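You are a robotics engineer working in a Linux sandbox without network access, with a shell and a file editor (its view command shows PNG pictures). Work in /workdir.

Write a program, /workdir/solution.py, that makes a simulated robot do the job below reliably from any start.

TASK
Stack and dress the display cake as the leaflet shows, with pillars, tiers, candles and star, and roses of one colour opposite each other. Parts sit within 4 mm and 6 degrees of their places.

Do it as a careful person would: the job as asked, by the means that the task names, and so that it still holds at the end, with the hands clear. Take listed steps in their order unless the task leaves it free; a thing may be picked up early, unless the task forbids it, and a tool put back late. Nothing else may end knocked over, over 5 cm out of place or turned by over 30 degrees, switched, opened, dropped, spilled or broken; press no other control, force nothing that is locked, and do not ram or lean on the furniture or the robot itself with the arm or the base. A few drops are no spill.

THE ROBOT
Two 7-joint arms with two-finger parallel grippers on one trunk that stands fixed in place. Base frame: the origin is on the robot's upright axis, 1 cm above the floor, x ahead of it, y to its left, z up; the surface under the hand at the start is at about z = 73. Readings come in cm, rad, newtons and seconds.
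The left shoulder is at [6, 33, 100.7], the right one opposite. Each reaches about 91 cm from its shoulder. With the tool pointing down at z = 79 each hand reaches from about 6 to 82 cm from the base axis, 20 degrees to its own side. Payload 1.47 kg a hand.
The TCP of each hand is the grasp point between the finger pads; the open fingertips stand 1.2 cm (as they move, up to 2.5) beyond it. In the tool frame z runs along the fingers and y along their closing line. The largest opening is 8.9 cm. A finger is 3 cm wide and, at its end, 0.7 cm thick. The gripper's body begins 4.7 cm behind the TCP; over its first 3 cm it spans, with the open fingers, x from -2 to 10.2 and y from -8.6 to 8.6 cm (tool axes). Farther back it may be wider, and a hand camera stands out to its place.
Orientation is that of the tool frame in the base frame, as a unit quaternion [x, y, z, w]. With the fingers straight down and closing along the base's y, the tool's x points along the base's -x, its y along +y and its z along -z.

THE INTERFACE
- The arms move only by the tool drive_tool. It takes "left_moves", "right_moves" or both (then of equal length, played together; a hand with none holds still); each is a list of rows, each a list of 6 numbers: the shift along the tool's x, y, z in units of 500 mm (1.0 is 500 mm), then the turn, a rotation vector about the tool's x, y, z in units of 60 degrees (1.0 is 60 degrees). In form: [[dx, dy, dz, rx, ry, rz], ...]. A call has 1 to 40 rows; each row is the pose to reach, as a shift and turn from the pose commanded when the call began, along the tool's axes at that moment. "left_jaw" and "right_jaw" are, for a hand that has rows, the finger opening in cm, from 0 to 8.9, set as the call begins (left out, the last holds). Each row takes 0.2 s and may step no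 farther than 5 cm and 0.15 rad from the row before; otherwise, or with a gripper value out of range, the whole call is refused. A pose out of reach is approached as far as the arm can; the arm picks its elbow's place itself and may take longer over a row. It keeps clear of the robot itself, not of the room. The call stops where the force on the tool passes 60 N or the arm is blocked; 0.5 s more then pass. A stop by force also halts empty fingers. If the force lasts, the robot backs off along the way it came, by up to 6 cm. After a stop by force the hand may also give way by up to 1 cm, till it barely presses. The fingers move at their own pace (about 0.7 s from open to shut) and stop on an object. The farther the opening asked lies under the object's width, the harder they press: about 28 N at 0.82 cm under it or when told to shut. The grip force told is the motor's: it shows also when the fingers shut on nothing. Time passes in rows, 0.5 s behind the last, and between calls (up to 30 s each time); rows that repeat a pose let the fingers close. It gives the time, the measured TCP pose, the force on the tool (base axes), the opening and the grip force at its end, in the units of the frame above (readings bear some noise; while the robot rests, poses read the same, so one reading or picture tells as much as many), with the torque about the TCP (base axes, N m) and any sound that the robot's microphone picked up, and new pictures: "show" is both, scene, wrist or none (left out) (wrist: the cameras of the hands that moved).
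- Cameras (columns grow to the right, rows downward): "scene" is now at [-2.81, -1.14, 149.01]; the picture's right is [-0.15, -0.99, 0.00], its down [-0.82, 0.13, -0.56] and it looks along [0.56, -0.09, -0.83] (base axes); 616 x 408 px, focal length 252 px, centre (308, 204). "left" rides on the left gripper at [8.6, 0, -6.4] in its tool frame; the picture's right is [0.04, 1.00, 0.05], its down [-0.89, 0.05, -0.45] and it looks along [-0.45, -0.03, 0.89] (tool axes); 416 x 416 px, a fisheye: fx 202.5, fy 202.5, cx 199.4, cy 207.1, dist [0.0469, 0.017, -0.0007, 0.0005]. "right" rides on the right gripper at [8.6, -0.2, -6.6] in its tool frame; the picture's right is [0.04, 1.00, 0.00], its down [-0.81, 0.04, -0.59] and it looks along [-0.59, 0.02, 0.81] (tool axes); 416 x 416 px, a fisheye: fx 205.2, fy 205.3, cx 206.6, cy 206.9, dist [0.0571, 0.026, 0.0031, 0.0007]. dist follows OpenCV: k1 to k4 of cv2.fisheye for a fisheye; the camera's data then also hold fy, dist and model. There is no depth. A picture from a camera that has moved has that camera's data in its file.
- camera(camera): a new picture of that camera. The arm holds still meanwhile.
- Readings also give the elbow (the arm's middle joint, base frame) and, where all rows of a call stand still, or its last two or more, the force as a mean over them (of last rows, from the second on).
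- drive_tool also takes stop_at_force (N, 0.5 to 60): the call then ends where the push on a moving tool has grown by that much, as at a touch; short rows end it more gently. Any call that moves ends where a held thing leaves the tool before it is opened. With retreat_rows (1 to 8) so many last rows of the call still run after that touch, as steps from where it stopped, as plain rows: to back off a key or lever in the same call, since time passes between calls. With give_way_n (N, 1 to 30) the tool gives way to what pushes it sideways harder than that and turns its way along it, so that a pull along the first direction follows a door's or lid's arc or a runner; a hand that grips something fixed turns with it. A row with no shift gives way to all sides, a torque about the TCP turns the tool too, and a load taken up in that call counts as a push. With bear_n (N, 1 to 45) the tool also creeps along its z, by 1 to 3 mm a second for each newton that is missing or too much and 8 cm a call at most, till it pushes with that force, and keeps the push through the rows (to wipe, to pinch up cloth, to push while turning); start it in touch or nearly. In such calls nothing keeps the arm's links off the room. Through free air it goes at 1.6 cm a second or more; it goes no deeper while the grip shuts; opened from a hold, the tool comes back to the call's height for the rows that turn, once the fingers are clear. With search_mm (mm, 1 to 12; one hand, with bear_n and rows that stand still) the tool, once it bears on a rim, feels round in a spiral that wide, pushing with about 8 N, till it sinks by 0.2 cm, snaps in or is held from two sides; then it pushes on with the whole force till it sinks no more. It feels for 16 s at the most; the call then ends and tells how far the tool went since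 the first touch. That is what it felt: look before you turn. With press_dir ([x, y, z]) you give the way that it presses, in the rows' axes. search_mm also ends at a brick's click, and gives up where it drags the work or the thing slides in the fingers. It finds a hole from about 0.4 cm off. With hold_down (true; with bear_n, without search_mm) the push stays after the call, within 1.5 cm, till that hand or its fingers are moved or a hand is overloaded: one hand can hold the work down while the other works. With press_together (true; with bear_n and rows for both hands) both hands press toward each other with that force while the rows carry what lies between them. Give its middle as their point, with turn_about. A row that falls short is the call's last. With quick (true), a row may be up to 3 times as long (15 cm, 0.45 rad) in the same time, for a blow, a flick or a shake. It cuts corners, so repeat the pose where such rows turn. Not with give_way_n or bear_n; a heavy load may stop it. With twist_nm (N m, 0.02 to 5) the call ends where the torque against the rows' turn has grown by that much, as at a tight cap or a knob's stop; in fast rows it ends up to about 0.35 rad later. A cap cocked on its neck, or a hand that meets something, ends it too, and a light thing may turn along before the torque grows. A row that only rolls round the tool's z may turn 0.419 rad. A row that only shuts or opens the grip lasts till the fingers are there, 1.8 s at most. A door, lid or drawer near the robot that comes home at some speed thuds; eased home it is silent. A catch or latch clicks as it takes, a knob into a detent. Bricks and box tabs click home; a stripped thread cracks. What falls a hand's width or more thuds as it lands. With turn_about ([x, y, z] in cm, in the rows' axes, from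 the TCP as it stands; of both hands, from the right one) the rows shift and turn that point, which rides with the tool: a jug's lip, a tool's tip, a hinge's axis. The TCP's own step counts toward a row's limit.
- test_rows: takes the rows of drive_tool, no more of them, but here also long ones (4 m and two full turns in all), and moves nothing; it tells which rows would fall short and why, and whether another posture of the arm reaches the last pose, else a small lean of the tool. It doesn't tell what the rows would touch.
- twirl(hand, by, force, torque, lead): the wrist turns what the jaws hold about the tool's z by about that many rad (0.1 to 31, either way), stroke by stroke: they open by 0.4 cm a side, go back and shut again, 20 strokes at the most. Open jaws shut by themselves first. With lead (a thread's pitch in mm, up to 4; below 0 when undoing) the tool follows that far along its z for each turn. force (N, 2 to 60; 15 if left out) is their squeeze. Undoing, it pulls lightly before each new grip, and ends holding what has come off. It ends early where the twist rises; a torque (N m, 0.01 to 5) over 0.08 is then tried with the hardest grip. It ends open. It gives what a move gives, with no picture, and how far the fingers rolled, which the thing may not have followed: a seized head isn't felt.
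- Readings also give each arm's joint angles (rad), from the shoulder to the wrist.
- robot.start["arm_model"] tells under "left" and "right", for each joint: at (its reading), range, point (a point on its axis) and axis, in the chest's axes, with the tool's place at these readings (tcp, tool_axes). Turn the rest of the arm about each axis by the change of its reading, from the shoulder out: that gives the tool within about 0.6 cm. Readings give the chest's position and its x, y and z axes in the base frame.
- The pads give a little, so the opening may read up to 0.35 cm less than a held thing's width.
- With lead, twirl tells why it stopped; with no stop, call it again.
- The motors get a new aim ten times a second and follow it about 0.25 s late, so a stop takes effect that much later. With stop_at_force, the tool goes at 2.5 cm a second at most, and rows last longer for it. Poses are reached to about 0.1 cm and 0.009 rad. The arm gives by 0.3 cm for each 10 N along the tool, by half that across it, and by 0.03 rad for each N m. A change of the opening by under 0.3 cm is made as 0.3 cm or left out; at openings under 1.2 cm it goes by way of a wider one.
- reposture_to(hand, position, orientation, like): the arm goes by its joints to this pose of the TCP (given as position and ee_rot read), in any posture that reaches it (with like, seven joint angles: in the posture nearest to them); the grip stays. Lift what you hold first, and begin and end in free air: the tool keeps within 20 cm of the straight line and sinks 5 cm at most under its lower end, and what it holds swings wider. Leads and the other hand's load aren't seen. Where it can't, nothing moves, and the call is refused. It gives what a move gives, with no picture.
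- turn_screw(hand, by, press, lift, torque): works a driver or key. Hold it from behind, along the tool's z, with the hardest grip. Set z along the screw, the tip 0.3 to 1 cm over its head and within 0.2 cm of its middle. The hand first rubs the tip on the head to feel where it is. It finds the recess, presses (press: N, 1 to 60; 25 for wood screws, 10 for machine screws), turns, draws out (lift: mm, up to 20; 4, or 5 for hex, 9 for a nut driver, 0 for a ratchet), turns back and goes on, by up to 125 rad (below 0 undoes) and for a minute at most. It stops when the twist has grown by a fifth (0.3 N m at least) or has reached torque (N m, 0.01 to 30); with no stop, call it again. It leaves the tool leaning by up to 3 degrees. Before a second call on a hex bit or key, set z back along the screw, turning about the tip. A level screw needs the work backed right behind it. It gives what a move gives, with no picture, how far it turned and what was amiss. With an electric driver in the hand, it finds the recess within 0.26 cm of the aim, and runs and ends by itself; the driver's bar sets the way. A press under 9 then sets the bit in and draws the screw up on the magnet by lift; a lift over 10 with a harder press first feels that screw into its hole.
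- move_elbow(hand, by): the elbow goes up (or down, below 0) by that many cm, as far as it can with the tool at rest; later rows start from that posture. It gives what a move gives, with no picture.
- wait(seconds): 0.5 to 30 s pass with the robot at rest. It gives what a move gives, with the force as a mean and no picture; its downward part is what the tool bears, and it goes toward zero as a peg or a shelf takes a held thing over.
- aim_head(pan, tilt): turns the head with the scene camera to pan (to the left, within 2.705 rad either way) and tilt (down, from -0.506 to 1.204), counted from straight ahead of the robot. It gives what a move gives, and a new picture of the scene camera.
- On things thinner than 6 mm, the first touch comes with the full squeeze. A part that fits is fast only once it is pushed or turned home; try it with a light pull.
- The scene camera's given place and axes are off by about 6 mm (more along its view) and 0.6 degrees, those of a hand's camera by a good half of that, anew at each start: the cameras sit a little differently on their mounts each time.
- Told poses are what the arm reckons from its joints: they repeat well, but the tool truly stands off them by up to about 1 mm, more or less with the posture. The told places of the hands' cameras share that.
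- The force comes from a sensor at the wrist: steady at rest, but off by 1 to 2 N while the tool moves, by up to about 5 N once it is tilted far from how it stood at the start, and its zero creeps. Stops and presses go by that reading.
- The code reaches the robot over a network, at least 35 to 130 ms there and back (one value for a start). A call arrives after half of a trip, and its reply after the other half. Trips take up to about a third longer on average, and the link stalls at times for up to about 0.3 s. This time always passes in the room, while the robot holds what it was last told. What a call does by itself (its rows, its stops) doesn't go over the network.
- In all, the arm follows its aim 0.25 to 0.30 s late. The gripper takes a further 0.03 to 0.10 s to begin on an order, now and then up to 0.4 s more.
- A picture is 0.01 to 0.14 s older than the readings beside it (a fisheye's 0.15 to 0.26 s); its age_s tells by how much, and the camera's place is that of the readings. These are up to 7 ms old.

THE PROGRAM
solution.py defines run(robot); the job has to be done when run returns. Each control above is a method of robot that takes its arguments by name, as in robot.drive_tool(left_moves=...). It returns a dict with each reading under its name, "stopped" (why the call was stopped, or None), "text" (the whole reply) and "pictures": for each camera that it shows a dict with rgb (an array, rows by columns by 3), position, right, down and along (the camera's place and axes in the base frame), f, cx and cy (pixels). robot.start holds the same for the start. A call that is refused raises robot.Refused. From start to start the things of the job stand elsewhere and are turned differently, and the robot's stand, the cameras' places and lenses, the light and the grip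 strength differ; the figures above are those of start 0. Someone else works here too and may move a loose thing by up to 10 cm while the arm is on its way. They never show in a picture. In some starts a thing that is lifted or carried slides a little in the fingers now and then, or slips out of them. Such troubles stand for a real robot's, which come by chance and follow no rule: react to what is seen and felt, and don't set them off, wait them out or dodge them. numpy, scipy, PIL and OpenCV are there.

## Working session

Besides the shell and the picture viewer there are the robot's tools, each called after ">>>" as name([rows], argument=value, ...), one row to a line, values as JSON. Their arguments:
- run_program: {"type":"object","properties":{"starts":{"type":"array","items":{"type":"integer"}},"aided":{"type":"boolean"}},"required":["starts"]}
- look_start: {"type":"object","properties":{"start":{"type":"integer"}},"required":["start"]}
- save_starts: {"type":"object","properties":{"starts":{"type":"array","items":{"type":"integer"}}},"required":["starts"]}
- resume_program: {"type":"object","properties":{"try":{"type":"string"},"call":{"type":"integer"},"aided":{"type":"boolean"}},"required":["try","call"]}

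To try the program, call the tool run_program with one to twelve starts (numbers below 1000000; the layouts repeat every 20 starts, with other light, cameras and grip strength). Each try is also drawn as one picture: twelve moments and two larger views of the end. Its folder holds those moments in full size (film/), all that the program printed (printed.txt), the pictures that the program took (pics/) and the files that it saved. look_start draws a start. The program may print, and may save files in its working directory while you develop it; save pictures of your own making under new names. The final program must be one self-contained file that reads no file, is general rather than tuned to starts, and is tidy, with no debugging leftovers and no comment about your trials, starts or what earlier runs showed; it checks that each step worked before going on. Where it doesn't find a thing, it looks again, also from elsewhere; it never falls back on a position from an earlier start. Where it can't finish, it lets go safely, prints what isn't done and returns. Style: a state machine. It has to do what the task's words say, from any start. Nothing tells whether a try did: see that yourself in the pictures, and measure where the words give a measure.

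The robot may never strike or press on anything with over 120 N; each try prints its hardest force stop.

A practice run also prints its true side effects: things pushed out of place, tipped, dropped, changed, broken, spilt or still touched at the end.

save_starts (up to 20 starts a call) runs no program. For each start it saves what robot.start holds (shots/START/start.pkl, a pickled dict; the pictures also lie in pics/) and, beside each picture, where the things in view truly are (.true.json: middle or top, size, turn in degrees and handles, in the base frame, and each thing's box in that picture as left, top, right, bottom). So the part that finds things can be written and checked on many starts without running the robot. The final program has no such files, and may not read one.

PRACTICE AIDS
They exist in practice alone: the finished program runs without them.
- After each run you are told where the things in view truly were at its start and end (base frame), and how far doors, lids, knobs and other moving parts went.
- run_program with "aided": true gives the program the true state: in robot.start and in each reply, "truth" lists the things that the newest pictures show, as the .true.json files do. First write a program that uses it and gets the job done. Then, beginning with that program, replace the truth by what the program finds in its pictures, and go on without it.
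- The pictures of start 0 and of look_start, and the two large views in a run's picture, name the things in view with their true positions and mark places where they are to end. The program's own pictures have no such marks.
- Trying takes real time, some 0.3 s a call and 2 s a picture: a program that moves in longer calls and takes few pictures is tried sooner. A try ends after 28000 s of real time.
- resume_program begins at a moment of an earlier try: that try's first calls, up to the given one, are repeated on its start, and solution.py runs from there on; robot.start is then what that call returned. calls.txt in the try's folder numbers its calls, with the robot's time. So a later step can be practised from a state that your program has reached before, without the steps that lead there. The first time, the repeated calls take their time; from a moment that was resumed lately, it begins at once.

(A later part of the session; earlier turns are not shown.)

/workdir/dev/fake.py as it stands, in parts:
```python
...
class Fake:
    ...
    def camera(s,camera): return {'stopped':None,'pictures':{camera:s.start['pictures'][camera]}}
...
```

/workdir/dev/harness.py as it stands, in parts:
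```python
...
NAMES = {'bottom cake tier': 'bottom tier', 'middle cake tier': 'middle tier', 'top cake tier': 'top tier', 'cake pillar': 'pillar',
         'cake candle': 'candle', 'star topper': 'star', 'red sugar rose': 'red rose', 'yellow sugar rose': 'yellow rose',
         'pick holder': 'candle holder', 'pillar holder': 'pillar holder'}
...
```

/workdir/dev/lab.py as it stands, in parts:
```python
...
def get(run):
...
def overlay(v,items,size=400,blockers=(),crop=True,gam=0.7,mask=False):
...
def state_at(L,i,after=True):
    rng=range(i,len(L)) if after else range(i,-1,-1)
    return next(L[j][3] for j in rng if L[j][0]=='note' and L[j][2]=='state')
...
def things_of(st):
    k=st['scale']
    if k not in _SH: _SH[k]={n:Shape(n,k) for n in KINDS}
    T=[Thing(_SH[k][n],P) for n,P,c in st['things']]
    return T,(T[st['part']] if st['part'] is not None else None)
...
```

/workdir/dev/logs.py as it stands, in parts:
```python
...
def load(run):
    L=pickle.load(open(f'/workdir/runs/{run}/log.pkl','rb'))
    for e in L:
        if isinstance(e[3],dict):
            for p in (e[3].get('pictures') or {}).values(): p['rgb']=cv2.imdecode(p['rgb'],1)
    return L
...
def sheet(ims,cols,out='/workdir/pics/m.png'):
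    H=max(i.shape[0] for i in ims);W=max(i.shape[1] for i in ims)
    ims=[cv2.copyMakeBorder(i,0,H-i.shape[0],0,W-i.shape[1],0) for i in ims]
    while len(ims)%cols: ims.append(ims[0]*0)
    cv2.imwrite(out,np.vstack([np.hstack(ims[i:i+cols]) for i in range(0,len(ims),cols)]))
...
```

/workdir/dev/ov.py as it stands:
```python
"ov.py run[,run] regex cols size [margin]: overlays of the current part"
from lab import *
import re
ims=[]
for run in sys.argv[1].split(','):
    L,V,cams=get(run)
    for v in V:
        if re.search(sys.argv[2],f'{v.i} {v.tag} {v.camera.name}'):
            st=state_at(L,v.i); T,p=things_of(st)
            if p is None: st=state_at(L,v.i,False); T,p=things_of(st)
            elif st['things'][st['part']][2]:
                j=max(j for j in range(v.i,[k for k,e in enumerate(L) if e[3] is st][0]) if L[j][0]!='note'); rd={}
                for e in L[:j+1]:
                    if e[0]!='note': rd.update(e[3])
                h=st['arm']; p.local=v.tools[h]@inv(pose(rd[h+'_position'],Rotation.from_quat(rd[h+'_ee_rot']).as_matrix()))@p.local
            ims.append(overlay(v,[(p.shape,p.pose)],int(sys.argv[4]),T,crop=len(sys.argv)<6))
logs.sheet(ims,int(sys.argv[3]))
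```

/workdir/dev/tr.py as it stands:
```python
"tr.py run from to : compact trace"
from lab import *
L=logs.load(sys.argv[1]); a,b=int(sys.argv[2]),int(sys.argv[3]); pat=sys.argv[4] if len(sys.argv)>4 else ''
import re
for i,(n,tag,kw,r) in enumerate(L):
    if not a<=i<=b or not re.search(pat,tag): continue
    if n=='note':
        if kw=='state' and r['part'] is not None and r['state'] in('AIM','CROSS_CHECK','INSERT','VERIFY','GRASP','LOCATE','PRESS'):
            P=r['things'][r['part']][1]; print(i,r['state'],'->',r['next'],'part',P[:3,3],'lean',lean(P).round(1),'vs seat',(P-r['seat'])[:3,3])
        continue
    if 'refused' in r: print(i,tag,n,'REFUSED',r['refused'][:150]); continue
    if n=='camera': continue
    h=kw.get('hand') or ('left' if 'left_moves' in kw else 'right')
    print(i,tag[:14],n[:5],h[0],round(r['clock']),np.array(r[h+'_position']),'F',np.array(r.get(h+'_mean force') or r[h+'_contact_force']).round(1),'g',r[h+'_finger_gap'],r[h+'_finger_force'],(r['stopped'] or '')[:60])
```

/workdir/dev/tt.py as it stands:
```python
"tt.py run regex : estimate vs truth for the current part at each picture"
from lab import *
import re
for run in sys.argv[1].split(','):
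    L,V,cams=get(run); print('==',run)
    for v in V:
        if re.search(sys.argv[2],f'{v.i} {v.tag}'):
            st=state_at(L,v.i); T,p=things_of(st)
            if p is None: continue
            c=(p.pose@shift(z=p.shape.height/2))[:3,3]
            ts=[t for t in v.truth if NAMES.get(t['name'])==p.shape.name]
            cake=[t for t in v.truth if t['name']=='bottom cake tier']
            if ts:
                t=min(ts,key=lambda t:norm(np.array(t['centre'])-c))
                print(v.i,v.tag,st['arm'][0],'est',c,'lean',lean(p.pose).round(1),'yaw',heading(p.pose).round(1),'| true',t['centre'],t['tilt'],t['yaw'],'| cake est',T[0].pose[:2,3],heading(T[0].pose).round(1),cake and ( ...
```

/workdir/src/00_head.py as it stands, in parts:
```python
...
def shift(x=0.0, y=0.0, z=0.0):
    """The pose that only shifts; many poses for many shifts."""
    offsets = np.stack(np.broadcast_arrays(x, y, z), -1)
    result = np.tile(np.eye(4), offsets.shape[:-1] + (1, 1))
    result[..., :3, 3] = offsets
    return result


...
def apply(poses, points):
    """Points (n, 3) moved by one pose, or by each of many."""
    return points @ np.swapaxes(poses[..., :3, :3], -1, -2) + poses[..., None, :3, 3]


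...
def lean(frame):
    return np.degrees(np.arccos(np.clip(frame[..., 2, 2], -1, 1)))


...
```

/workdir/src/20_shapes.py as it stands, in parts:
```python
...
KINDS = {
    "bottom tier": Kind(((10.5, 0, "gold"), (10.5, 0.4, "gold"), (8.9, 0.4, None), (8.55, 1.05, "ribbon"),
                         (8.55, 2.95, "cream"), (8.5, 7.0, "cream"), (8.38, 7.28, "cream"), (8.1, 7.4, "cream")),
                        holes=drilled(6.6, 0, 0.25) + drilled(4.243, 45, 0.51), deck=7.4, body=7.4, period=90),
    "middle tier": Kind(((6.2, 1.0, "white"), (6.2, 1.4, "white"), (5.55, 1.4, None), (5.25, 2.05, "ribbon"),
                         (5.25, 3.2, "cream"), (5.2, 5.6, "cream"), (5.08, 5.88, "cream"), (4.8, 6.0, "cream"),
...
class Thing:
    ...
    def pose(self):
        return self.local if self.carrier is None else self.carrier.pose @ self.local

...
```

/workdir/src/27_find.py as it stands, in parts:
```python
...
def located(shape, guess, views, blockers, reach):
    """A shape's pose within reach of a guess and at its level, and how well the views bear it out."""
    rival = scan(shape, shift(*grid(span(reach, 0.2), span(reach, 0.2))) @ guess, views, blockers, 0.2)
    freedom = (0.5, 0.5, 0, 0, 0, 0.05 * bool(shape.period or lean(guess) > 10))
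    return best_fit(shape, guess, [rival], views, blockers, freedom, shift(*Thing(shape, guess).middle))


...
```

>>> run_program(starts=[20,25,28,29,30,31,32,33,34,35], aided=true)

```text
start 20: the program ran to its end; ended at 1017 s after 598 calls; force stops 0; side effects: none; picture: runs/015_start20/film.png
truly, at the start (base frame, cm): bottom cake tier middle [55.7, -5.3, 76.9], turned -65.0 degrees; cake pillar middle [55.7, 24.0, 78.6], turned -153.0 degrees; cake pillar middle [61.9, 25.0, 78.6], turned 179.0 degrees; cake pillar middle [56.6, 17.8, 78.6], turned -95.0 degrees; cake pillar middle [62.9, 18.7, 78.6], turned 89.0 degrees; yellow sugar rose middle [42.9, -27.1, 75.0], turned -172.0 degrees; red sugar rose middle [41.6, -10.3, 75.0], turned -150.0 degrees; yellow sugar rose middle [59.3, -34.9, 75.0], turned -92.0 degrees; red sugar rose middle [38.7, -34.6, 75.0], turned 40.0 degrees; middle cake tier middle [39.9, 19.1, 77.6], turned -164.0 degrees; top cake tier middle [37.7, -2.3, 75.5], turned 32.0 degrees; cake candle middle [56.6, -20.9, 78.3], turned -70.0 degrees; cake candle middle [57.5, -26.1, 78.3], turned 109.0 degrees; cake candle middle [62.8, -19.8, 78.3], turned -161.0 degrees; cake candle middle [64.6, -30.2, 78.3], turned -38.0 degrees; star topper middle [63.7, -25.0, 78.4], turned -120.0 degrees
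truly, at the end (base frame, cm): bottom cake tier middle [55.7, -5.2, 76.9], turned -65.0 degrees; cake pillar middle [51.5, -3.7, 81.7], turned -121.0 degrees; cake pillar middle [54.2, -9.4, 81.7], turned 90.0 degrees; red sugar rose middle [52.8, 1.1, 80.9], turned -150.0 degrees; yellow sugar rose middle [49.5, -8.2, 80.9], turned -125.0 degrees; red sugar rose middle [58.6, -11.6, 80.9], turned 10.0 degrees; middle cake tier middle [55.7, -5.1, 89.8], turned -155.0 degrees; top cake tier middle [55.7, -5.1, 93.9], turned 31.0 degrees; cake candle middle [51.8, -6.9, 94.0], turned 156.0 degrees; cake candle middle [57.5, -9.1, 94.0], turned 65.0 degrees; cake candle middle [54.0, -1.2, 94.0], turned 154.0 degrees; cake candle middle [59.6, -3.3, 94.0], turned -145.0 degrees; star topper middle [55.7, -5.2, 98.9], turned -66.0 degrees; candy stick middle [43.6, 38.0, 76.1], turned 122.0 degrees; lollipop middle [49.5, 40.3, 76.6], turned -59.0 degrees; gingerbread man middle [46.9, 44.5, 77.0], turned -59.0 degrees
settle 230 yellow rose True; settle 582 candle True; settle 668 candle True; The cake is stacked and dressed.

start 25: the program ran to its end; ended at 973 s after 603 calls; force stops 0; side effects: none; picture: runs/015_start25/film.png
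truly, at the start (base frame, cm): bottom cake tier middle [61.1, -4.8, 78.0], turned -75.0 degrees; cake pillar middle [60.2, 17.0, 79.4], turned 61.0 degrees; cake pillar middle [66.0, 16.7, 79.4], turned -121.0 degrees; cake pillar middle [59.9, 11.2, 79.4], turned -59.0 degrees; cake pillar middle [65.7, 10.9, 79.4], turned 94.0 degrees; yellow sugar rose middle [45.4, 0.8, 76.2], turned 56.0 degrees; red sugar rose middle [55.2, -17.1, 76.2], turned -111.0 degrees; yellow sugar rose middle [83.9, -34.1, 76.2], turned 58.0 degrees; red sugar rose middle [40.3, -8.9, 76.2], turned 95.0 degrees; middle cake tier middle [45.0, 17.8, 78.5], turned -66.0 degrees; top cake tier middle [42.6, -19.4, 76.6], turned -110.0 degrees; cake candle middle [56.9, -22.7, 79.2], turned 114.0 degrees; cake candle middle [58.1, -27.4, 79.2], turned -44.0 degrees; cake candle middle [62.5, -21.3, 79.2], turned -18.0 degrees; cake candle middle [64.9, -30.6, 79.2], turned -173.0 degrees; star topper middle [63.7, -25.9, 79.2], turned 56.0 degrees
truly, at the end (base frame, cm): bottom cake tier middle [61.1, -4.8, 78.0], turned -75.0 degrees; cake pillar middle [64.6, -6.8, 82.3], turned 41.0 degrees; cake pillar middle [63.1, -1.2, 82.3], turned -120.0 degrees; cake pillar middle [59.1, -8.3, 82.3], turned -54.0 degrees; cake pillar middle [57.6, -2.7, 82.3], turned 64.0 degrees; yellow sugar rose middle [67.3, -3.2, 81.6], turned 48.0 degrees; red sugar rose middle [59.5, 1.3, 81.6], turned -67.0 degrees; yellow sugar rose middle [55.0, -6.4, 81.6], turned 58.0 degrees; red sugar rose middle [62.8, -11.0, 81.6], turned 90.0 degrees; middle cake tier middle [61.1, -4.7, 89.7], turned -75.0 degrees; top cake tier middle [61.1, -4.6, 93.4], turned -111.0 degrees; cake candle middle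 [60.0, -0.9, 93.5], turned 58.0 degrees; cake candle middle [62.1, -8.4, 93.5], turned -90.0 degrees; cake candle middle [57.2, -5.7, 93.5], turned -138.0 degrees; cake candle middle [64.9, -3.6, 93.5], turned -131.0 degrees; star topper middle [61.1, -4.6, 98.0], turned 105.0 degrees
miss 259 pil; slid 262 pil [ 0.35  0.08 -0.24]; miss 598 can; miss 607 can; miss 616 can; miss 625 can; miss 634 can; The cake is stacked and dressed.

start 28: the program ran to its end; ended at 2315 s after 982 calls; force stops 0; side effects: cake star was dropped, not set down; picture: runs/015_start28/film.png
truly, at the start (base frame, cm): bottom cake tier middle [57.2, -8.9, 78.0], turned -100.0 degrees; cake pillar middle [59.5, 17.9, 79.7], turned 5.0 degrees; cake pillar middle [65.2, 20.8, 79.7], turned 179.0 degrees; cake pillar middle [62.4, 12.2, 79.7], turned 22.0 degrees; cake pillar middle [68.1, 15.1, 79.7], turned 126.0 degrees; red sugar rose middle [67.9, -24.1, 76.0], turned -52.0 degrees; yellow sugar rose middle [42.9, 5.5, 76.0], turned -9.0 degrees; red sugar rose middle [47.5, -41.6, 76.0], turned -113.0 degrees; yellow sugar rose middle [43.1, -13.0, 76.0], turned -20.0 degrees; middle cake tier middle [45.5, 19.7, 78.6], turned -73.0 degrees; top cake tier middle [38.4, -23.3, 76.5], turned -162.0 degrees; cake candle middle [53.0, -24.4, 79.4], turned 20.0 degrees; cake candle middle [53.0, -29.7, 79.4], turned 133.0 degrees; cake candle middle [59.3, -24.3, 79.4], turned 91.0 degrees; cake candle middle [59.5, -35.0, 79.4], turned -79.0 degrees; star topper middle [59.4, -29.6, 79.4], turned -14.0 degrees
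truly, at the end (base frame, cm): bottom cake tier middle [57.2, -8.9, 78.0], turned -100.0 degrees; cake pillar middle [59.8, -12.6, 82.9], turned 4.0 degrees; cake pillar middle [60.8, -6.3, 82.9], turned 174.0 degrees; cake pillar middle [53.5, -11.5, 82.9], turned 23.0 degrees; cake pillar middle [54.6, -5.2, 82.9], turned 125.0 degrees; red sugar rose middle [64.1, -10.2, 82.0], turned 14.0 degrees; yellow sugar rose middle [58.4, -2.0, 82.0], turned -36.0 degrees; red sugar rose middle [50.2, -7.7, 82.0], turned -93.0 degrees; yellow sugar rose middle [55.9, -15.9, 82.0], turned -18.0 degrees; middle cake tier middle [57.1, -8.9, 91.0], turned -100.0 degrees; top cake tier middle [57.2, -8.8, 95.2], turned -161.0 degrees; cake candle middle [61.4, -9.6, 95.3], turned -36.0 degrees; cake candle middle [52.8, -8.2, 95.3], turned 154.0 degrees; cake candle middle [57.8, -4.6, 95.3], turned -55.0 degrees; cake candle middle [56.4, -13.2, 95.3], turned 137.0 degrees; star topper middle [61.6, -24.6, 77.2], turned 135.0 degrees
miss 673 sta; slid 676 sta [-0.7   0.02  0.82]; settle 704 star False; verify: the star has not gone home
  @ 689 704; search: not found: star
  @ 707 795; search: not found: star
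  @ 798 896; search: not found: star
  @ 899 1013; choose: no hand can bring the star to its seat
  @ 1132 1132; choose: no hand can bring the star to its seat
  @ 1134 1134; choose: no hand can bring the star to its seat
  @ 1136 1136; choose: no hand can bring the star to its seat
  @ 1138 1138; choose: no hand can bring the star to its seat
  @ 1140 1140; choose: no hand can bring the star to its seat
  @ 1142 1142; choose: no hand can bring the star to its seat
  @ 1144 1144; choose: no hand can bring the star to its seat
Not done: star

start 29: the program ran to its end; ended at 2932 s after 1313 calls; force stops 0; side effects: none; picture: runs/015_start29/film.png
truly, at the start (base frame, cm): bottom cake tier middle [53.0, -2.7, 77.8], turned -75.0 degrees; cake pillar middle [56.7, 25.0, 79.3], turned -74.0 degrees; cake pillar middle [62.5, 25.7, 79.3], turned 123.0 degrees; cake pillar middle [57.4, 19.2, 79.3], turned -134.0 degrees; cake pillar middle [63.2, 19.9, 79.3], turned 92.0 degrees; red sugar rose middle [70.0, 12.8, 76.0], turned -10.0 degrees; yellow sugar rose middle [39.6, -34.9, 76.0], turned -45.0 degrees; red sugar rose middle [44.9, -29.1, 76.0], turned 173.0 degrees; yellow sugar rose middle [39.0, -8.0, 76.0], turned -131.0 degrees; middle cake tier middle [46.4, 19.0, 78.3], turned 107.0 degrees; top cake tier middle [44.1, -17.1, 76.4], turned 12.0 degrees; cake candle middle [59.6, -21.1, 79.0], turned -138.0 degrees; cake candle middle [61.9, -25.4, 79.0], turned 142.0 degrees; cake candle middle [64.8, -18.4, 79.0], turned -28.0 degrees; cake candle middle [69.3, -27.0, 79.0], turned -72.0 degrees; star topper middle [67.1, -22.7, 79.1], turned 16.0 degrees
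truly, at the end (base frame, cm): bottom cake tier middle [53.0, -2.7, 77.8], turned -75.0 degrees; cake pillar middle [56.6, -4.7, 82.2], turned 14.0 degrees; cake pillar middle [50.9, -6.3, 82.2], turned -177.0 degrees; cake pillar middle [13.1, -13.0, 5.5], turned -48.0 degrees; cake pillar middle [55.1, 0.8, 82.2], turned 108.0 degrees; red sugar rose middle [59.2, -1.0, 81.4], turned 10.0 degrees; yellow sugar rose middle [51.4, 3.5, 81.4], turned -66.0 degrees; red sugar rose middle [46.8, -4.3, 81.4], turned 177.0 degrees; yellow sugar rose middle [54.7, -8.9, 81.4], turned -128.0 degrees; middle cake tier middle [46.4, 19.0, 78.3], turned 107.0 degrees; top cake tier middle [44.1, -17.1, 76.4], turned 12.0 degrees; cake candle middle [59.6, -21.1, 79.0], turned -138.0 degrees; cake candle middle [61.9, -25.4, 79.0], turned 142.0 degrees; cake candle middle [64.8, -18.4, 79.0], turned -28.0 degrees; cake candle middle [69.3, -27.0, 79.0], turned -72.0 degrees; star topper middle [67.1, -22.7, 79.1], turned 16.0 degrees
settle 230 red rose False; verify: the red rose has not gone home
  @ 214 230; grasp: the red rose is no longer where it was
  @ 238 242; settle 304 red rose True; settle 317 yellow rose True; settle 330 red rose True; settle 342 yellow rose True; aim: the bottom tier is no longer where it was
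  @ 393 395; miss 423 pil; slid 426 pil [-0.55  0.16 -0.16]; aim: the bottom tier is no longer where it was
  @ 479 481; settle 525 pillar False; verify: the pillar has not gone home
  @ 510 525; aim: the bottom tier is no longer where it was
  @ 636 638; aim: the bottom tier is no longer where it was
  @ 658 660; set_down: the pillar had to be set down
  @ 662 668; search: not found: pillar
  @ 671 811; search: not found: pillar
  @ 814 963; search: not found: pillar
  @ 966 1131; settle 1360 pillar False; verify: the pillar has not gone home
  @ 1345 1360; settle 1407 pillar True; choose: no hand can bring the pillar to its seat
  @ 1443 1443; choose: no hand can bring the pillar to its seat
  @ 1445 1445; choose: no hand can bring the pillar to its seat
  @ 1447 1447; choose: no hand can bring the pillar to its seat
  @ 1449 1449; choose: no hand can bring the pillar to its seat
  @ 1451 1451; choose: no hand can bring the pillar to its seat
  @ 1453 1453; choose: no hand can bring the pillar to its seat
  @ 1455 1455; choose: no hand can bring the pillar to its seat
  @ 1457 1457; choose: no hand can bring the pillar to its seat
  @ 1459 1459; choose: no hand can bring the pillar to its seat
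  @ 1461 1461; choose: no hand can bring the pillar to its seat
  @ 1463 1463; choose: no hand can bring the pillar to its seat
Not done: pillar, middle tier, top tier, candle, candle, candle, candle, star

start 30: the program ran to its end; ended at 365 s after 211 calls; force stops 0; side effects: none; picture: runs/015_start30/film.png
truly, at the start (base frame, cm): bottom cake tier middle [65.3, -3.4, 78.0], turned -73.0 degrees; cake pillar middle [59.6, -22.9, 79.5], turned -86.0 degrees; cake pillar middle [65.0, -25.2, 79.5], turned 142.0 degrees; cake pillar middle [57.3, -28.2, 79.5], turned -116.0 degrees; cake pillar middle [62.6, -30.5, 79.5], turned -96.0 degrees; yellow sugar rose middle [50.4, -7.4, 76.2], turned -153.0 degrees; red sugar rose middle [50.5, -16.9, 76.2], turned 16.0 degrees; yellow sugar rose middle [54.8, -36.3, 76.2], turned 150.0 degrees; middle cake tier middle [52.0, 19.4, 78.5], turned -91.0 degrees; top cake tier middle [50.6, 5.8, 76.6], turned -79.0 degrees; cake candle middle [77.1, 19.7, 79.2], turned 102.0 degrees; cake candle middle [72.6, 21.5, 79.2], turned 149.0 degrees; cake candle middle [74.9, 14.3, 79.2], turned -24.0 degrees; cake candle middle [65.9, 17.9, 79.2], turned -45.0 degrees; star topper middle [70.4, 16.1, 79.3], turned -22.0 degrees; roof panel middle [48.5, 64.6, 75.6], turned -71.0 degrees
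truly, at the end (base frame, cm): bottom cake tier middle [65.3, -3.4, 78.0], turned -73.0 degrees; cake pillar middle [59.6, -22.9, 79.5], turned -86.0 degrees; cake pillar middle [65.0, -25.2, 79.5], turned 142.0 degrees; cake pillar middle [57.3, -28.2, 79.5], turned -116.0 degrees; cake pillar middle [62.6, -30.5, 79.5], turned -96.0 degrees; yellow sugar rose middle [71.5, -1.5, 81.6], turned -148.0 degrees; red sugar rose middle [67.2, -9.5, 81.6], turned 45.0 degrees; yellow sugar rose middle [44.6, -46.8, 75.5], turned 137.0 degrees; red sugar rose middle [63.4, 2.7, 81.6], turned -95.0 degrees; middle cake tier middle [52.0, 19.4, 78.5], turned -91.0 degrees; top cake tier middle [50.6, 5.8, 76.6], turned -79.0 degrees; cake candle middle [77.1, 19.7, 79.2], turned 102.0 degrees; cake candle middle [72.6, 21.5, 79.2], turned 149.0 degrees; cake candle middle [74.9, 14.3, 79.2], turned -24.0 degrees; cake candle middle [65.9, 17.9, 79.2], turned -45.0 degrees; star topper middle [70.4, 16.1, 79.3], turned -22.0 degrees
overview: the right arm was stopped (right hand): the arm was blocked (forearm on something outside); the commanded pose is now the measured one
  @ 1 3; grasp: the yellow rose is no longer where it was
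  @ 190 194;     nxt = super().step(state)
  File "solution.py", line 1502, in step
    return getattr(self, state.name.lower())()
           ~~~~~~~~~~~~~~~~~~~~~~~~~~~~~~~~~^^
  File "solution.py", line 1650, in search
    if scene.pick_out(name, spot, self.close_views(spot)):
       ~~~~~~~~~~~~~~^^^^^^^^^^^^^^^^^^^^^^^^^^^^^^^^^^^^
  File "solution.py", line 946, in pick_out
    spots, _ = blobs(shape.paint, shape.girth, spot[2], views, spot, 3)
               ~~~~~^^^^^^^^^^^^^^^^^^^^^^^^^^^^^^^^^^^^^^^^^^^^^^^^^^^
  File "solution.py", line 621, in blobs
    peaks &= np.hypot(x - centre[0], y - centre[1]) < reach
ValueError: operands could not be broadcast together with shapes (4,1) (27,27) (4,1)

start 31: the program ran to its end; ended at 5224 s after 1795 calls; force stops 0; side effects: none; picture: runs/015_start31/film.png
truly, at the start (base frame, cm): bottom cake tier middle [49.8, -4.0, 77.6], turned -91.0 degrees; cake pillar middle [41.8, -27.4, 79.3], turned -157.0 degrees; cake pillar middle [48.0, -25.6, 79.3], turned 82.0 degrees; cake pillar middle [43.6, -33.6, 79.3], turned 27.0 degrees; cake pillar middle [49.8, -31.8, 79.3], turned 43.0 degrees; red sugar rose middle [62.5, -19.0, 75.6], turned -118.0 degrees; yellow sugar rose middle [27.2, -5.5, 75.6], turned 174.0 degrees; red sugar rose middle [30.5, -14.8, 75.6], turned 80.0 degrees; yellow sugar rose middle [62.3, -25.1, 75.6], turned -137.0 degrees; middle cake tier middle [35.4, 22.3, 78.3], turned -71.0 degrees; top cake tier middle [31.1, -24.4, 76.1], turned 167.0 degrees; cake candle middle [52.7, 23.9, 79.0], turned -22.0 degrees; cake candle middle [53.1, 18.5, 79.0], turned 104.0 degrees; cake candle middle [59.2, 24.3, 79.0], turned 83.0 degrees; cake candle middle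 [60.0, 13.5, 79.0], turned 119.0 degrees; star topper middle [59.6, 18.9, 79.1], turned 93.0 degrees
truly, at the end (base frame, cm): bottom cake tier middle [40.8, -3.6, 77.6], turned -91.0 degrees; cake pillar middle [41.8, -27.4, 79.3], turned -157.0 degrees; cake pillar middle [48.0, -25.6, 79.3], turned 82.0 degrees; cake pillar middle [43.6, -33.6, 79.3], turned 27.0 degrees; cake pillar middle [49.8, -31.8, 79.3], turned 43.0 degrees; red sugar rose middle [62.5, -19.0, 75.6], turned -118.0 degrees; yellow sugar rose middle [27.2, -5.5, 75.6], turned 174.0 degrees; red sugar rose middle [30.5, -14.8, 75.6], turned 80.0 degrees; yellow sugar rose middle [62.3, -25.1, 75.6], turned -137.0 degrees; middle cake tier middle [35.4, 22.3, 78.3], turned -71.0 degrees; top cake tier middle [31.1, -24.4, 76.1], turned 167.0 degrees; cake candle middle [52.7, 23.9, 79.0], turned -22.0 degrees; cake candle middle [53.1, 18.5, 79.0], turned 104.0 degrees; cake candle middle [59.2, 24.3, 79.0], turned 83.0 degrees; cake candle middle [60.0, 13.5, 79.0], turned 119.0 degrees; star topper middle [59.6, 18.9, 79.1], turned 93.0 degrees
search: not found: pillar, pillar holder
  @ 75 146; search: not found: pillar, pillar holder
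  @ 149 234; search: not found: pillar, pillar holder
  @ 237 335; search: not found: pillar, pillar holder
  @ 338 451; search: not found: pillar, pillar holder
  @ 454 576; search: not found: pillar, pillar holder
  @ 579 714; search: not found: pillar, pillar holder
  @ 717 869; search: not found: pillar, pillar holder
  @ 872 1036; search: not found: pillar, pillar holder
  @ 1039 1216; search: not found: pillar, pillar holder
  @ 1219 1408; search: not found: pillar, pillar holder
  @ 1411 1616; search: not found: pillar, pillar holder
Not done: red rose, yellow rose, red rose, yellow rose, pillar, pillar, pillar, pillar, middle tier, top tier, candle, candle, candle, candle, star

start 32: the program ran to its end; ended at 6896 s after 2324 calls; force stops 0; side effects: none; picture: runs/015_start32/film.png
truly, at the start (base frame, cm): bottom cake tier middle [64.2, 1.7, 78.8], turned -83.0 degrees; cake pillar middle [69.3, 28.2, 80.5], turned -14.0 degrees; cake pillar middle [75.5, 26.4, 80.5], turned 133.0 degrees; cake pillar middle [67.5, 22.0, 80.5], turned 87.0 degrees; cake pillar middle [73.7, 20.2, 80.5], turned -179.0 degrees; red sugar rose middle [68.1, -36.7, 76.8], turned 26.0 degrees; yellow sugar rose middle [55.1, -40.8, 76.8], turned 28.0 degrees; red sugar rose middle [62.7, -38.9, 76.8], turned 105.0 degrees; yellow sugar rose middle [54.4, -31.9, 76.8], turned -21.0 degrees; middle cake tier middle [52.9, 25.2, 79.4], turned -62.0 degrees; top cake tier middle [45.9, -13.6, 77.3], turned 72.0 degrees; cake candle middle [63.3, -17.3, 80.2], turned 97.0 degrees; cake candle middle [64.4, -22.6, 80.2], turned -10.0 degrees; cake candle middle [69.6, -16.0, 80.2], turned 56.0 degrees; cake candle middle [71.8, -26.6, 80.2],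 turned 175.0 degrees; star topper middle [70.7, -21.3, 80.3], turned -91.0 degrees
truly, at the end (base frame, cm): bottom cake tier middle [59.0, 7.3, 78.8], turned -83.0 degrees; cake pillar middle [62.6, 4.5, 83.7], turned -26.0 degrees; cake pillar middle [55.3, 10.1, 83.7], turned 142.0 degrees; cake pillar middle [56.2, 3.6, 83.7], turned -176.0 degrees; yellow sugar rose middle [58.1, 14.3, 82.9], turned 113.0 degrees; red sugar rose middle [51.9, 6.3, 82.9], turned 123.0 degrees; yellow sugar rose middle [59.9, 0.1, 82.9], turned -45.0 degrees; middle cake tier middle [59.0, 7.2, 92.0], turned -82.0 degrees; top cake tier middle [58.9, 7.1, 96.2], turned 74.0 degrees; cake candle middle [58.3, 11.6, 96.3], turned -172.0 degrees; cake candle middle [59.6, 2.8, 96.3], turned 53.0 degrees; cake candle middle [54.6, 6.6, 96.3], turned 91.0 degrees; cake candle middle [63.4, 7.8, 96.3], turned -128.0 degrees; star topper middle [59.0, 7.1, 101.3], turned 88.0 degrees; candy stick middle [47.6, 46.9, 78.1], turned 17.0 degrees; lollipop middle [53.9, 40.3, 78.7], turned -96.0 degrees
survey: the views of the bottom tier do not agree
  @ 10 75; settle 774 star False; verify: the star has not gone home
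  @ 758 774; search: not found: star
  @ 777 865; search: not found: star
  @ 868 970; search: not found: star
  @ 973 1086; search: not found: star
  @ 1089 1215; search: not found: star
  @ 1218 1356; search: not found: star
  @ 1359 1511; search: not found: star
  @ 1514 1683; search: not found: star
  @ 1686 1863; search: not found: star
  @ 1866 2066; search: not found: star
  @ 2069 2275; search: not found: star
Not done: star

start 33: the program ran to its end; ended at 954 s after 559 calls; force stops 0; side effects: none; picture: runs/015_start33/film.png
truly, at the start (base frame, cm): bottom cake tier middle [54.3, -0.6, 78.3], turned -89.0 degrees; cake pillar middle [37.9, 25.0, 79.8], turned 57.0 degrees; cake pillar middle [43.8, 24.7, 79.8], turned -82.0 degrees; cake pillar middle [37.6, 19.1, 79.8], turned -9.0 degrees; cake pillar middle [43.5, 18.8, 79.8], turned -140.0 degrees; yellow sugar rose middle [53.3, -38.7, 76.5], turned -69.0 degrees; red sugar rose middle [71.0, -17.6, 76.5], turned -82.0 degrees; yellow sugar rose middle [46.5, -35.2, 76.5], turned -112.0 degrees; red sugar rose middle [68.4, -37.5, 76.5], turned -70.0 degrees; middle cake tier middle [59.6, 21.9, 78.9], turned -61.0 degrees; top cake tier middle [36.5, -4.7, 76.9], turned 174.0 degrees; cake candle middle [57.1, -17.6, 79.6], turned -173.0 degrees; cake candle middle [58.3, -22.4, 79.6], turned 63.0 degrees; cake candle middle [62.8, -16.1, 79.6], turned 63.0 degrees; cake candle middle [65.3, -25.7, 79.6], turned -50.0 degrees; star topper middle [64.0, -20.9, 79.6], turned 71.0 degrees
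truly, at the end (base frame, cm): bottom cake tier middle [54.3, -0.6, 78.3], turned -89.0 degrees; cake pillar middle [51.3, 2.2, 82.8], turned 44.0 degrees; cake pillar middle [51.3, -3.6, 82.8], turned -80.0 degrees; cake pillar middle [57.2, -3.5, 82.8], turned -15.0 degrees; yellow sugar rose middle [47.8, -0.8, 82.0], turned -72.0 degrees; red sugar rose middle [54.3, 5.8, 82.0], turned -4.0 degrees; red sugar rose middle [54.4, -7.2, 82.0], turned -110.0 degrees; middle cake tier middle [54.2, -0.6, 90.3], turned -89.0 degrees; top cake tier middle [54.2, -0.6, 94.2], turned 174.0 degrees; cake candle middle [54.2, 3.4, 94.3], turned 114.0 degrees; cake candle middle [54.2, -4.7, 94.3], turned -11.0 degrees; cake candle middle [50.2, -0.7, 94.3], turned 80.0 degrees; cake candle middle [58.2, -0.6, 94.3], turned -27.0 degrees; star topper middle [54.2, -0.6, 98.8], turned 91.0 degrees; lollipop middle [42.5, 38.4, 78.5], turned -132.0 degrees; lollipop middle [45.5, 41.7, 78.5], turned -132.0 degrees
The cake is stacked and dressed.

start 34: the program ran to its end; ended at 1109 s after 629 calls; force stops 0; side effects: none; picture: runs/015_start34/film.png
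truly, at the start (base frame, cm): bottom cake tier middle [48.9, -3.9, 77.0], turned -110.0 degrees; cake pillar middle [25.6, 26.8, 78.6], turned 2.0 degrees; cake pillar middle [31.3, 28.8, 78.6], turned 144.0 degrees; cake pillar middle [27.6, 21.1, 78.6], turned 58.0 degrees; cake pillar middle [33.3, 23.1, 78.6], turned -178.0 degrees; red sugar rose middle [50.4, -36.6, 75.1], turned 141.0 degrees; yellow sugar rose middle [61.5, -17.9, 75.1], turned 146.0 degrees; red sugar rose middle [60.7, -32.3, 75.1], turned -179.0 degrees; yellow sugar rose middle [29.7, -31.0, 75.1], turned -59.0 degrees; middle cake tier middle [43.1, -24.5, 77.6], turned -63.0 degrees; top cake tier middle [29.7, -13.7, 75.6], turned 88.0 degrees; cake candle middle [52.4, 17.5, 78.3], turned -120.0 degrees; cake candle middle [47.7, 19.3, 78.3], turned 1.0 degrees; cake candle middle [50.2, 11.9, 78.3], turned -78.0 degrees; cake candle middle [40.8, 15.5, 78.3], turned 59.0 degrees; star topper middle [45.5, 13.7, 78.4], turned -144.0 degrees
truly, at the end (base frame, cm): bottom cake tier middle [48.9, -3.9, 77.0], turned -110.0 degrees; cake pillar middle [45.0, -5.7, 81.6], turned 134.0 degrees; red sugar rose middle [42.6, -1.6, 80.8], turned -126.0 degrees; yellow sugar rose middle [51.1, 2.4, 80.8], turned 148.0 degrees; yellow sugar rose middle [46.6, -10.2, 80.8], turned -63.0 degrees; middle cake tier middle [48.8, -3.9, 89.3], turned -110.0 degrees; top cake tier middle [48.7, -3.9, 93.3], turned 88.0 degrees; cake candle middle [50.2, 0.1, 93.4], turned -74.0 degrees; cake candle middle [44.8, -2.5, 93.4], turned 32.0 degrees; cake candle middle [47.4, -7.8, 93.4], turned 120.0 degrees; star topper middle [48.7, -3.9, 98.1], turned -110.0 degrees; lollipop middle [42.9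, 39.2, 77.1], turned -81.0 degrees; lollipop middle [42.2, 43.7, 77.1], turned -81.0 degrees; candy stick middle [35.3, 43.9, 76.5], turned 9.0 degrees; pillar holder middle [29.4, 24.8, 75.5], turned -71.0 degrees; gingerbread man middle [41.4, 49.0, 77.5], turned -81.0 degrees
carry: the right arm was stopped (right hand): the held thing left the tool; the commanded pose is now the measured one
  @ 408 409; slid 484 mid [-0.08 -0.13  0.45]; The cake is stacked and dressed.

start 35: the program ran to its end; ended at 978 s after 527 calls; force stops 0; side effects: cake rose on the floor; picture: runs/015_start35/film.png
truly, at the start (base frame, cm): bottom cake tier middle [41.4, -11.7, 78.4], turned -83.0 degrees; cake pillar middle [47.9, 12.7, 79.8], turned 74.0 degrees; cake pillar middle [52.6, 9.4, 79.8], turned 129.0 degrees; cake pillar middle [44.6, 7.9, 79.8], turned 113.0 degrees; cake pillar middle [49.4, 4.6, 79.8], turned 179.0 degrees; red sugar rose middle [23.9, -26.2, 76.6], turned -123.0 degrees; yellow sugar rose middle [57.4, -30.4, 76.6], turned 120.0 degrees; red sugar rose middle [62.7, -29.8, 76.6], turned -14.0 degrees; yellow sugar rose middle [43.0, -45.9, 76.6], turned 92.0 degrees; middle cake tier middle [32.2, 12.3, 78.9], turned -89.0 degrees; top cake tier middle [25.8, -15.1, 77.0], turned 76.0 degrees; cake candle middle [44.5, -28.7, 79.6], turned -60.0 degrees; cake candle middle [44.3, -33.5, 79.6], turned 169.0 degrees; cake candle middle [50.3, -28.9, 79.6], turned 16.0 degrees; cake candle middle [49.9, -38.5, 79.6], turned -7.0 degrees; star topper middle [50.1, -33.7, 79.7], turned -20.0 degrees
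truly, at the end (base frame, cm): bottom cake tier middle [41.4, -11.7, 78.4], turned -83.0 degrees; cake pillar middle [47.9, 12.7, 79.8], turned 74.0 degrees; cake pillar middle [52.6, 9.4, 79.8], turned 129.0 degrees; cake pillar middle [44.6, 7.9, 79.8], turned 113.0 degrees; cake pillar middle [49.4, 4.6, 79.8], turned 179.0 degrees; red sugar rose middle [35.1, -12.4, 82.0], turned -123.0 degrees; red sugar rose middle [47.7, -10.9, 82.0], turned 96.0 degrees; yellow sugar rose middle [42.2, -18.0, 82.0], turned 94.0 degrees; middle cake tier middle [32.2, 12.3, 78.9], turned -89.0 degrees; top cake tier middle [25.8, -15.1, 77.0], turned 76.0 degrees; cake candle middle [44.5, -28.7, 79.6], turned -60.0 degrees; cake candle middle [44.3, -33.5, 79.6], turned 169.0 degrees; cake candle middle [50.3, -28.9, 79.6], turned 16.0 degrees; cake candle middle [49.9, -38.5, 79.6], turned -7.0 degrees; star topper middle [50.1, -33.7, 79.7], turned -20.0 degrees; lollipop middle [42.8, 34.1, 78.3], turned -125.0 degrees
slid 136 yel [-1.46 -0.02  0.33]; settle 165 yellow rose False; verify: the yellow rose has not gone home
  @ 150 165; set_down: the yellow rose had to be set down
  @ 246 258; miss 368 yel; slid 371 yel [-0.47 -0.51  0.53]; miss 381 yel; miss 389 yel; miss 397 yel; miss 406 yel; miss 415 yel; miss 425 yel; slid 428 yel [-0.72 -0.09  0.05]; carry: no room to put the yellow rose in
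  @ 428 428; carry: no room to put the yellow rose in
  @ 430 430; set_down: the yellow rose had to be set down
  @ 432 440; choose: no hand can bring the yellow rose to its seat
  @ 603 603; choose: no hand can bring the yellow rose to its seat
  @ 605 605; choose: no hand can bring the yellow rose to its seat
  @ 607 607; choose: no hand can bring the yellow rose to its seat
  @ 609 609; choose: no hand can bring the yellow rose to its seat
  @ 611 611; choose: no hand can bring the yellow rose to its seat
  @ 613 613; choose: no hand can bring the yellow rose to its seat
  @ 615 615; choose: no hand can bring the yellow rose to its seat
  @ 617 617; choose: no hand can bring the yellow rose to its seat
  @ 619 619; choose: no hand can bring the yellow rose to its seat
  @ 621 621; choose: no hand can bring the yellow rose to its seat
  @ 623 623; choose: no hand can bring the yellow rose to its seat
Not done: yellow rose, pillar, pillar, pillar, pillar, middle tier, top tier, candle, candle, candle, candle, star
```

```bash
cd /workdir/dev && python tr.py 015_start28 655 692 'grasp|carry|aim|insert|release' | cut -c1-150; python tt.py 015_start28 '(grasp|aim|verify) star' | cut -c1-130 | head -8; python ov.py 015_start28 '(grasp|aim) star|69[01] verify' 3 400
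```

```text
655 grasp star drive r 929 [ 59.23 -29.51  82.53] F [-0.2  0.4  0. ] g 0.64 27.3 
656 grasp star drive r 930 [ 59.23 -29.51  82.53] F [-0.2  0.4  0. ] g 0.64 27.5 
658 grasp star drive r 932 [ 59.21 -29.51  85.66] F [-0.2  0.3 -0.2] g 0.64 27.9 
659 GRASP -> CARRY part [ 59.22 -29.52  78.43] lean 0.0 vs seat [  2.17 -20.73 -17.74]
660 carry star repos r 934 [ 59.21 -29.47 109.72] F [-0.2  0.   0. ] g 0.64 28.2 
661 carry star repos r 937 [ 57.08  -8.69 109.67] F [-0.1  0.3 -0.3] g 0.64 28.1 
662 carry star repos r 938 [ 57.06  -8.82 106.57] F [-0.2  0.5 -0.7] g 0.64 27.5 
664 aim star drive r 939 [ 57.04  -8.8  106.57] F [-0.4  0.3 -0.1] g 0.64 27.5 
666 AIM -> INSERT part [57.01 -8.83 99.34] lean 0.2 vs seat [-0.03 -0.09  3.17]
667 insert star drive r 940 [ 57.05  -8.7  106.59] F [-0.4  0.2 -0.4] g 0.64 28.0 
668 insert star drive r 942 [ 57.04  -8.69 105.4 ] F [-0.4  0.2  0. ] g 0.64 28.0 
669 insert star drive r 946 [ 57.04  -8.69 104.84] F [0.1 0.2 4.6] g 0.64 28.0 
670 insert star drive r 947 [ 57.    -8.71 104.66] F [-0.1  0.3  3.2] g 0.64 27.7 stopped in row 1 (right hand): the force on the tool changed
671 insert star drive r 948 [ 57.09  -8.75 106.6 ] F [-0.3  0.3 -0.4] g 0.64 28.1 
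672 INSERT -> AIM part [57.1  -8.74 99.37] lean 0.3 vs seat [ 0.07 -0.    3.2 ]
673 aim star drive r 950 [ 57.08  -8.76 106.6 ] F [-0.3  0.4 -0.4] g 0.64 27.8 
675 AIM -> CARRY part [57.19 -8.06 98.54] lean 9.9 vs seat [0.11 0.65 2.37]
676 carry star repos r 954 [ 56.93  -9.35 107.47] F [-0.4  0.1 -0.5] g 0.64 27.5 
678 aim star drive r 956 [ 56.93  -9.37 107.47] F [-0.4  0.1 -0.6] g 0.64 27.9 
680 AIM -> INSERT part [57.03 -8.7  99.41] lean 0.2 vs seat [-0.04  0.06  3.24]
681 insert star drive r 957 [ 56.94  -9.46 107.45] F [-0.4  0.1 -0.5] g 0.64 28.5 
682 insert star drive r 958 [ 56.96  -9.44 106.7 ] F [-0.4  0.1 -0.4] g 0.64 27.7 
683 insert star drive r 964 [ 56.93  -9.43 105.36] F [-0.4  0.1 -0.4] g 0.64 28.0 
684 insert star drive r 966 [ 56.96  -9.44 104.68] F [-0.3 -0.1  0.6] g 0.64 27.8 stopped in row 6 (right hand): the force on the tool changed
685 INSERT -> RELEASE part [57.04 -8.78 96.62] lean 0.3 vs seat [-0.03 -0.02  0.45]
686 release star drive r 967 [ 56.96  -9.44 104.67] F [-0.2  0.  -0.2] g 1.6 0.0 
687 release star drive r 971 [ 56.81 -10.66 111.56] F [-0.2  0.1 -0.6] g 1.6 0.0 
== 015_start28
653 grasp star r est [ 59.22 -29.52  82.63] lean 0.0 yaw 166.3 | true [59.4, -29.6, 79.4] 0 -14.0 | cake est [57.03 -8.82] -9.1 ([
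657 grasp star r est [ 59.22 -29.52  82.63] lean 0.0 yaw 166.3 | true [59.4, -29.6, 79.4] 0 -14.0 | cake est [57.03 -8.82] -9.1 ([
665 aim star r est [ 57.01  -8.82 103.54] lean 0.2 yaw 81.1 | true [57.0, -9.1, 103.5] 0 -99.0 | cake est [57.03 -8.82] -9.1 ([57.
674 aim star r est [ 57.06  -8.77 102.69] lean 9.9 yaw 80.0 | true [57.1, -9.1, 103.6] 0 -100.0 | cake est [57.03 -8.82] -9.1 ([57
679 aim star r est [ 57.04  -8.7  103.62] lean 0.2 yaw -99.3 | true [57.1, -8.7, 104.5] 10 81.0 | cake est [57.03 -8.82] -9.1 ([57
```

View /workdir/pics/m.png

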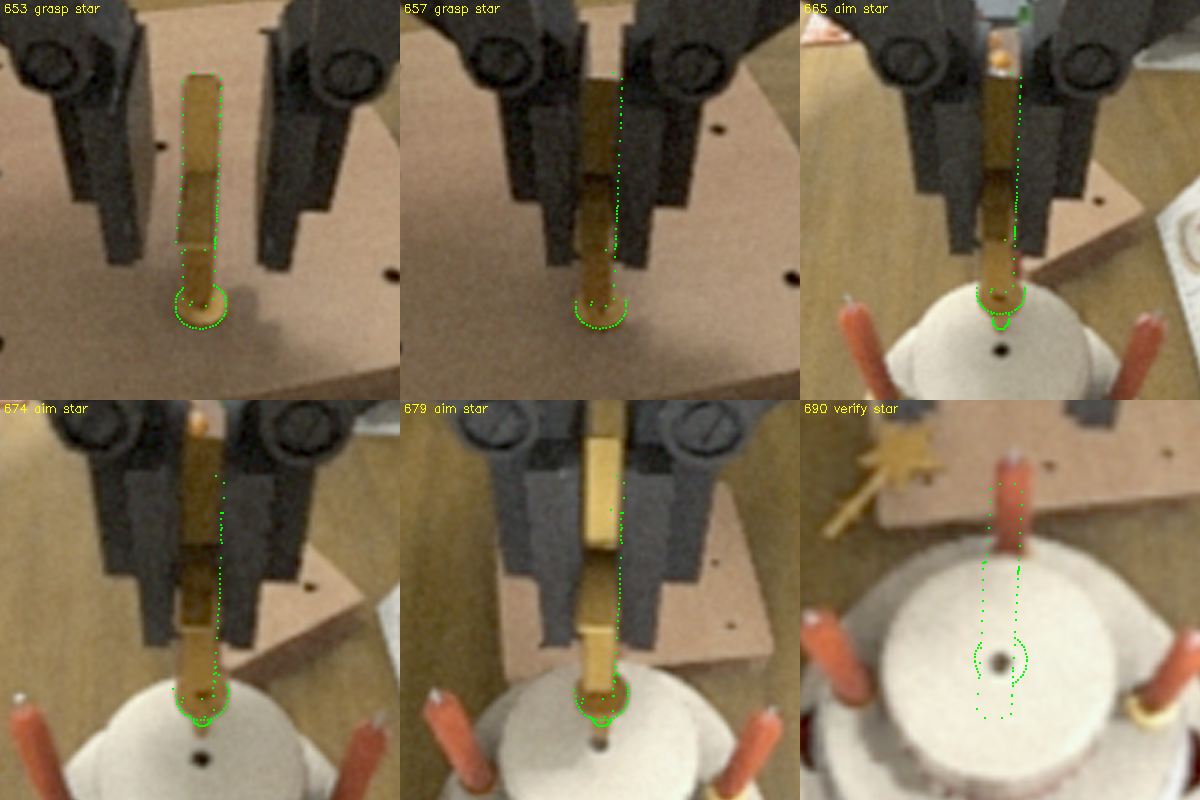

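```bash
cd /workdir/dev && cat > t32.py <<'E'
"true slides vs reported"
from lab import *
import pickle
for run in sorted(glob.glob('/workdir/runs/'+sys.argv[1])):
    try: L=pickle.load(open(run+'/log.pkl','rb'))
    except Exception: continue
    rd={}; prev=None; n=0
    for i,e in enumerate(L):
        if e[0]!='note' and 'refused' not in e[3]:
            rd.update(e[3])
            if e[3].get('stopped') and 'left the' in e[3]['stopped']: print(run[14:],i,e[1],'OUT',e[0])
        if e[0]=='note' and e[2]=='state' and e[3]['part'] is not None:
            st=e[3]; h=st['arm']; tool=pose(rd[h+'_position'],Rotation.from_quat(rd[h+'_ee_rot']).as_matrix()); name,P,_=st['things'][st['part']]
            H={'star':7.9}.get(name,KINDS[name].profile[-1][1]+(0.6 if name=='candle' else 0))*st['scale']
            if st['state']=='GRASP' and st['next'] in('CARRY','SET_DOWN'): loc=inv(tool)@P; prev=(loc@shift(z=H/2))[:3,3]; first=True; pt=None
            if st['state']=='AIM' and rd.get('truth'):
                ts=[t for t in rd['truth'] if NAMES.get(t['name'])==name]; cs=[apply(inv(tool),np.array([t['centre']]))[0] for t in ts]
                if not ts: continue
                k=np.argmin([norm(c-prev) for c in cs]); d=cs[k]-prev; dt=ts[k]['tilt']-lean(tool@loc)
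                if norm(d)>6: continue
                if norm(d)>(0.5 if first else 0.22) or (first and abs(dt)>3) or st['next'] not in('INSERT','RECOVER'): print(run[14:],i,name,'first' if first else 'later','true d',d,'dtilt',round(dt),st['next'])
                prev=cs[k]; first=False
E
python t32.py '01[0-5]_*'
```

```text
010_start11 94 red rose first true d [ 0.11  0.03 -0.11] dtilt 0 CROSS_CHECK
010_start11 268 pillar first true d [-0.42  0.03 -0.1 ] dtilt 1 CROSS_CHECK
010_start11 364 pillar first true d [-0.39  0.01 -0.08] dtilt 1 CROSS_CHECK
010_start11 372 pillar later true d [-0.01 -0.   -0.02] dtilt 1 CROSS_CHECK
010_start11 380 pillar later true d [-0.    0.    0.01] dtilt 1 CROSS_CHECK
010_start11 388 pillar later true d [ 0.01 -0.    0.  ] dtilt 1 CROSS_CHECK
010_start11 396 pillar later true d [-0.01  0.   -0.  ] dtilt 1 CROSS_CHECK
010_start16 100 red rose first true d [-0.05 -0.01  0.04] dtilt 0 CROSS_CHECK
010_start3 99 yellow rose first true d [-0.07 -0.09 -0.23] dtilt 6 CROSS_CHECK
010_start3 144 red rose first true d [-0.18  0.04 -0.1 ] dtilt 5 CROSS_CHECK
011_start1 136 red rose first true d [-0.23 -0.13 -1.07] dtilt 10 INSERT
011_start4 401 grasp top tier OUT drive_tool
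011_start4 442 top tier later true d [0. 0. 0.] dtilt 0 GIVE_UP
011_start5 208 yellow rose first true d [-0.13 -0.04 -0.28] dtilt 10 INSERT
012_start1 727 candle first true d [0.11 0.01 0.19] dtilt 0 CARRY
012_start1 852 candle later true d [ 0.05 -0.   -0.  ] dtilt 0 CARRY
012_start2 492 grasp top tier OUT drive_tool
012_start2 639 candle first true d [0.06 0.02 0.28] dtilt 0 CARRY
012_start2 731 star first true d [-0.06 -0.05  0.01] dtilt 0 CARRY
012_start3 583 candle first true d [-0.14  0.05  0.3 ] dtilt 0 CARRY
012_start3 664 candle later true d [ 0.02 -0.01  0.02] dtilt 0 CARRY
012_start6 409 middle tier first true d [-0.03 -0.05  0.03] dtilt 0 CARRY
012_start6 553 candle first true d [ 0.11 -0.04  0.3 ] dtilt 0 CARRY
012_start6 749 candle first true d [0.07 0.09 0.27] dtilt 0 CARRY
012_start6 859 star first true d [ 0.07 -0.   -0.04] dtilt 0 CARRY
013_start16 417 grasp middle tier OUT drive_tool
013_start16 419 grasp middle tier OUT drive_tool
013_start16 485 grasp middle tier OUT drive_tool
013_start16 487 grasp middle tier OUT drive_tool
015_start25 261 pillar later true d [-0.06  0.01 -0.03] dtilt 1 CARRY
015_start28 675 star later true d [ 0.05 -0.05 -0.07] dtilt 0 CARRY
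015_start29 417 pillar later true d [-0.28 -0.02  0.  ] dtilt 4 INSERT
015_start29 425 pillar later true d [ 0.08  0.06 -0.22] dtilt 4 CARRY
015_start29 1383 pillar first true d [-0.59 -0.03  0.68] dtilt 1 INSERT
015_start30 170 red rose first true d [-0.03 -0.11 -0.17] dtilt 4 INSERT
015_start34 408 carry middle tier OUT reposture_to
015_start34 483 middle tier first true d [-0.02  0.    0.51] dtilt 0 CARRY
015_start34 526 grasp top tier OUT drive_tool
015_start35 135 yellow rose first true d [-0.1   0.04 -0.01] dtilt 0 CARRY
015_start35 362 yellow rose first true d [-0.   -0.11 -0.11] dtilt 8 INSERT
015_start35 370 yellow rose later true d [-0.   -0.01 -0.04] dtilt 9 CARRY
015_start35 383 yellow rose later true d [-0.12 -0.07 -0.25] dtilt 1 INSERT
015_start35 427 yellow rose later true d [-0.07 -0.04 -0.06] dtilt 18 CARRY
```

```bash
cd /workdir/dev && cat > sc.py <<'E'
"sc.py cols size run:i,i [run:..]: overlay of things near + scores"
from lab import *
ims=[]
for spec in sys.argv[3:]:
    run,idx=spec.split(':'); L,V,cams=get(run); print(run,{h:cams[h].gains for h in('left','right')})
    for tok in idx.split(','):
        i=int(tok.rstrip('b')); v=[x for x in V if x.i<=i][-1]; st=state_at(L,v.i,False); T,p=things_of(st)
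        if tok.endswith('b'):
            S=st['seat'][:3,3]; p=max([t for t in T if t is not p and 'tier' in t.shape.name and t.pose[2,3]<S[2]-.5 and norm((t.middle-S)[:2])<9],key=lambda t:t.pose[2,3])
        O=[t for t in T if t is not p]; P,s=located(p.shape,p.pose,[v],O,0.5); print(' ',v.i,v.tag,v.camera.name,round(s,2),(P-p.pose)[:3,3])
        ims.append(overlay(v,[(p.shape,P)],int(sys.argv[2]),O,gam=1))
logs.sheet(ims,int(sys.argv[1]))
E
python sc.py 4 320 015_start29:216,219,241,394b,480b 015_start20:216,568 015_start32:760
```

```text
015_start29 {'left': array([0.9 , 1.01, 1.09]), 'right': array([1.02, 1.  , 0.98])}
  215 verify red rose left 0.33 [0.08 0.   0.  ]
  215 verify red rose left 0.33 [0.08 0.   0.  ]
  241 grasp red rose right 0.33 [-0.4  -0.16  0.  ]
  394 aim pillar left 0.78 [-0.13 -0.11  0.  ]
  480 aim pillar left 0.73 [-0.11 -0.02  0.  ]
015_start20 {'left': array([0.92, 0.98, 1.1 ]), 'right': array([0.98, 1.  , 1.02])}
  216 verify yellow rose right 0.39 [0.11 0.12 0.  ]
  568 verify candle right 0.59 [-0.12  0.27  0.  ]
015_start32 {'left': array([0.97, 1.  , 1.03]), 'right': array([1.  , 1.03, 0.97])}
  759 verify star right 0.36 [-0.06  0.15  0.  ]
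```

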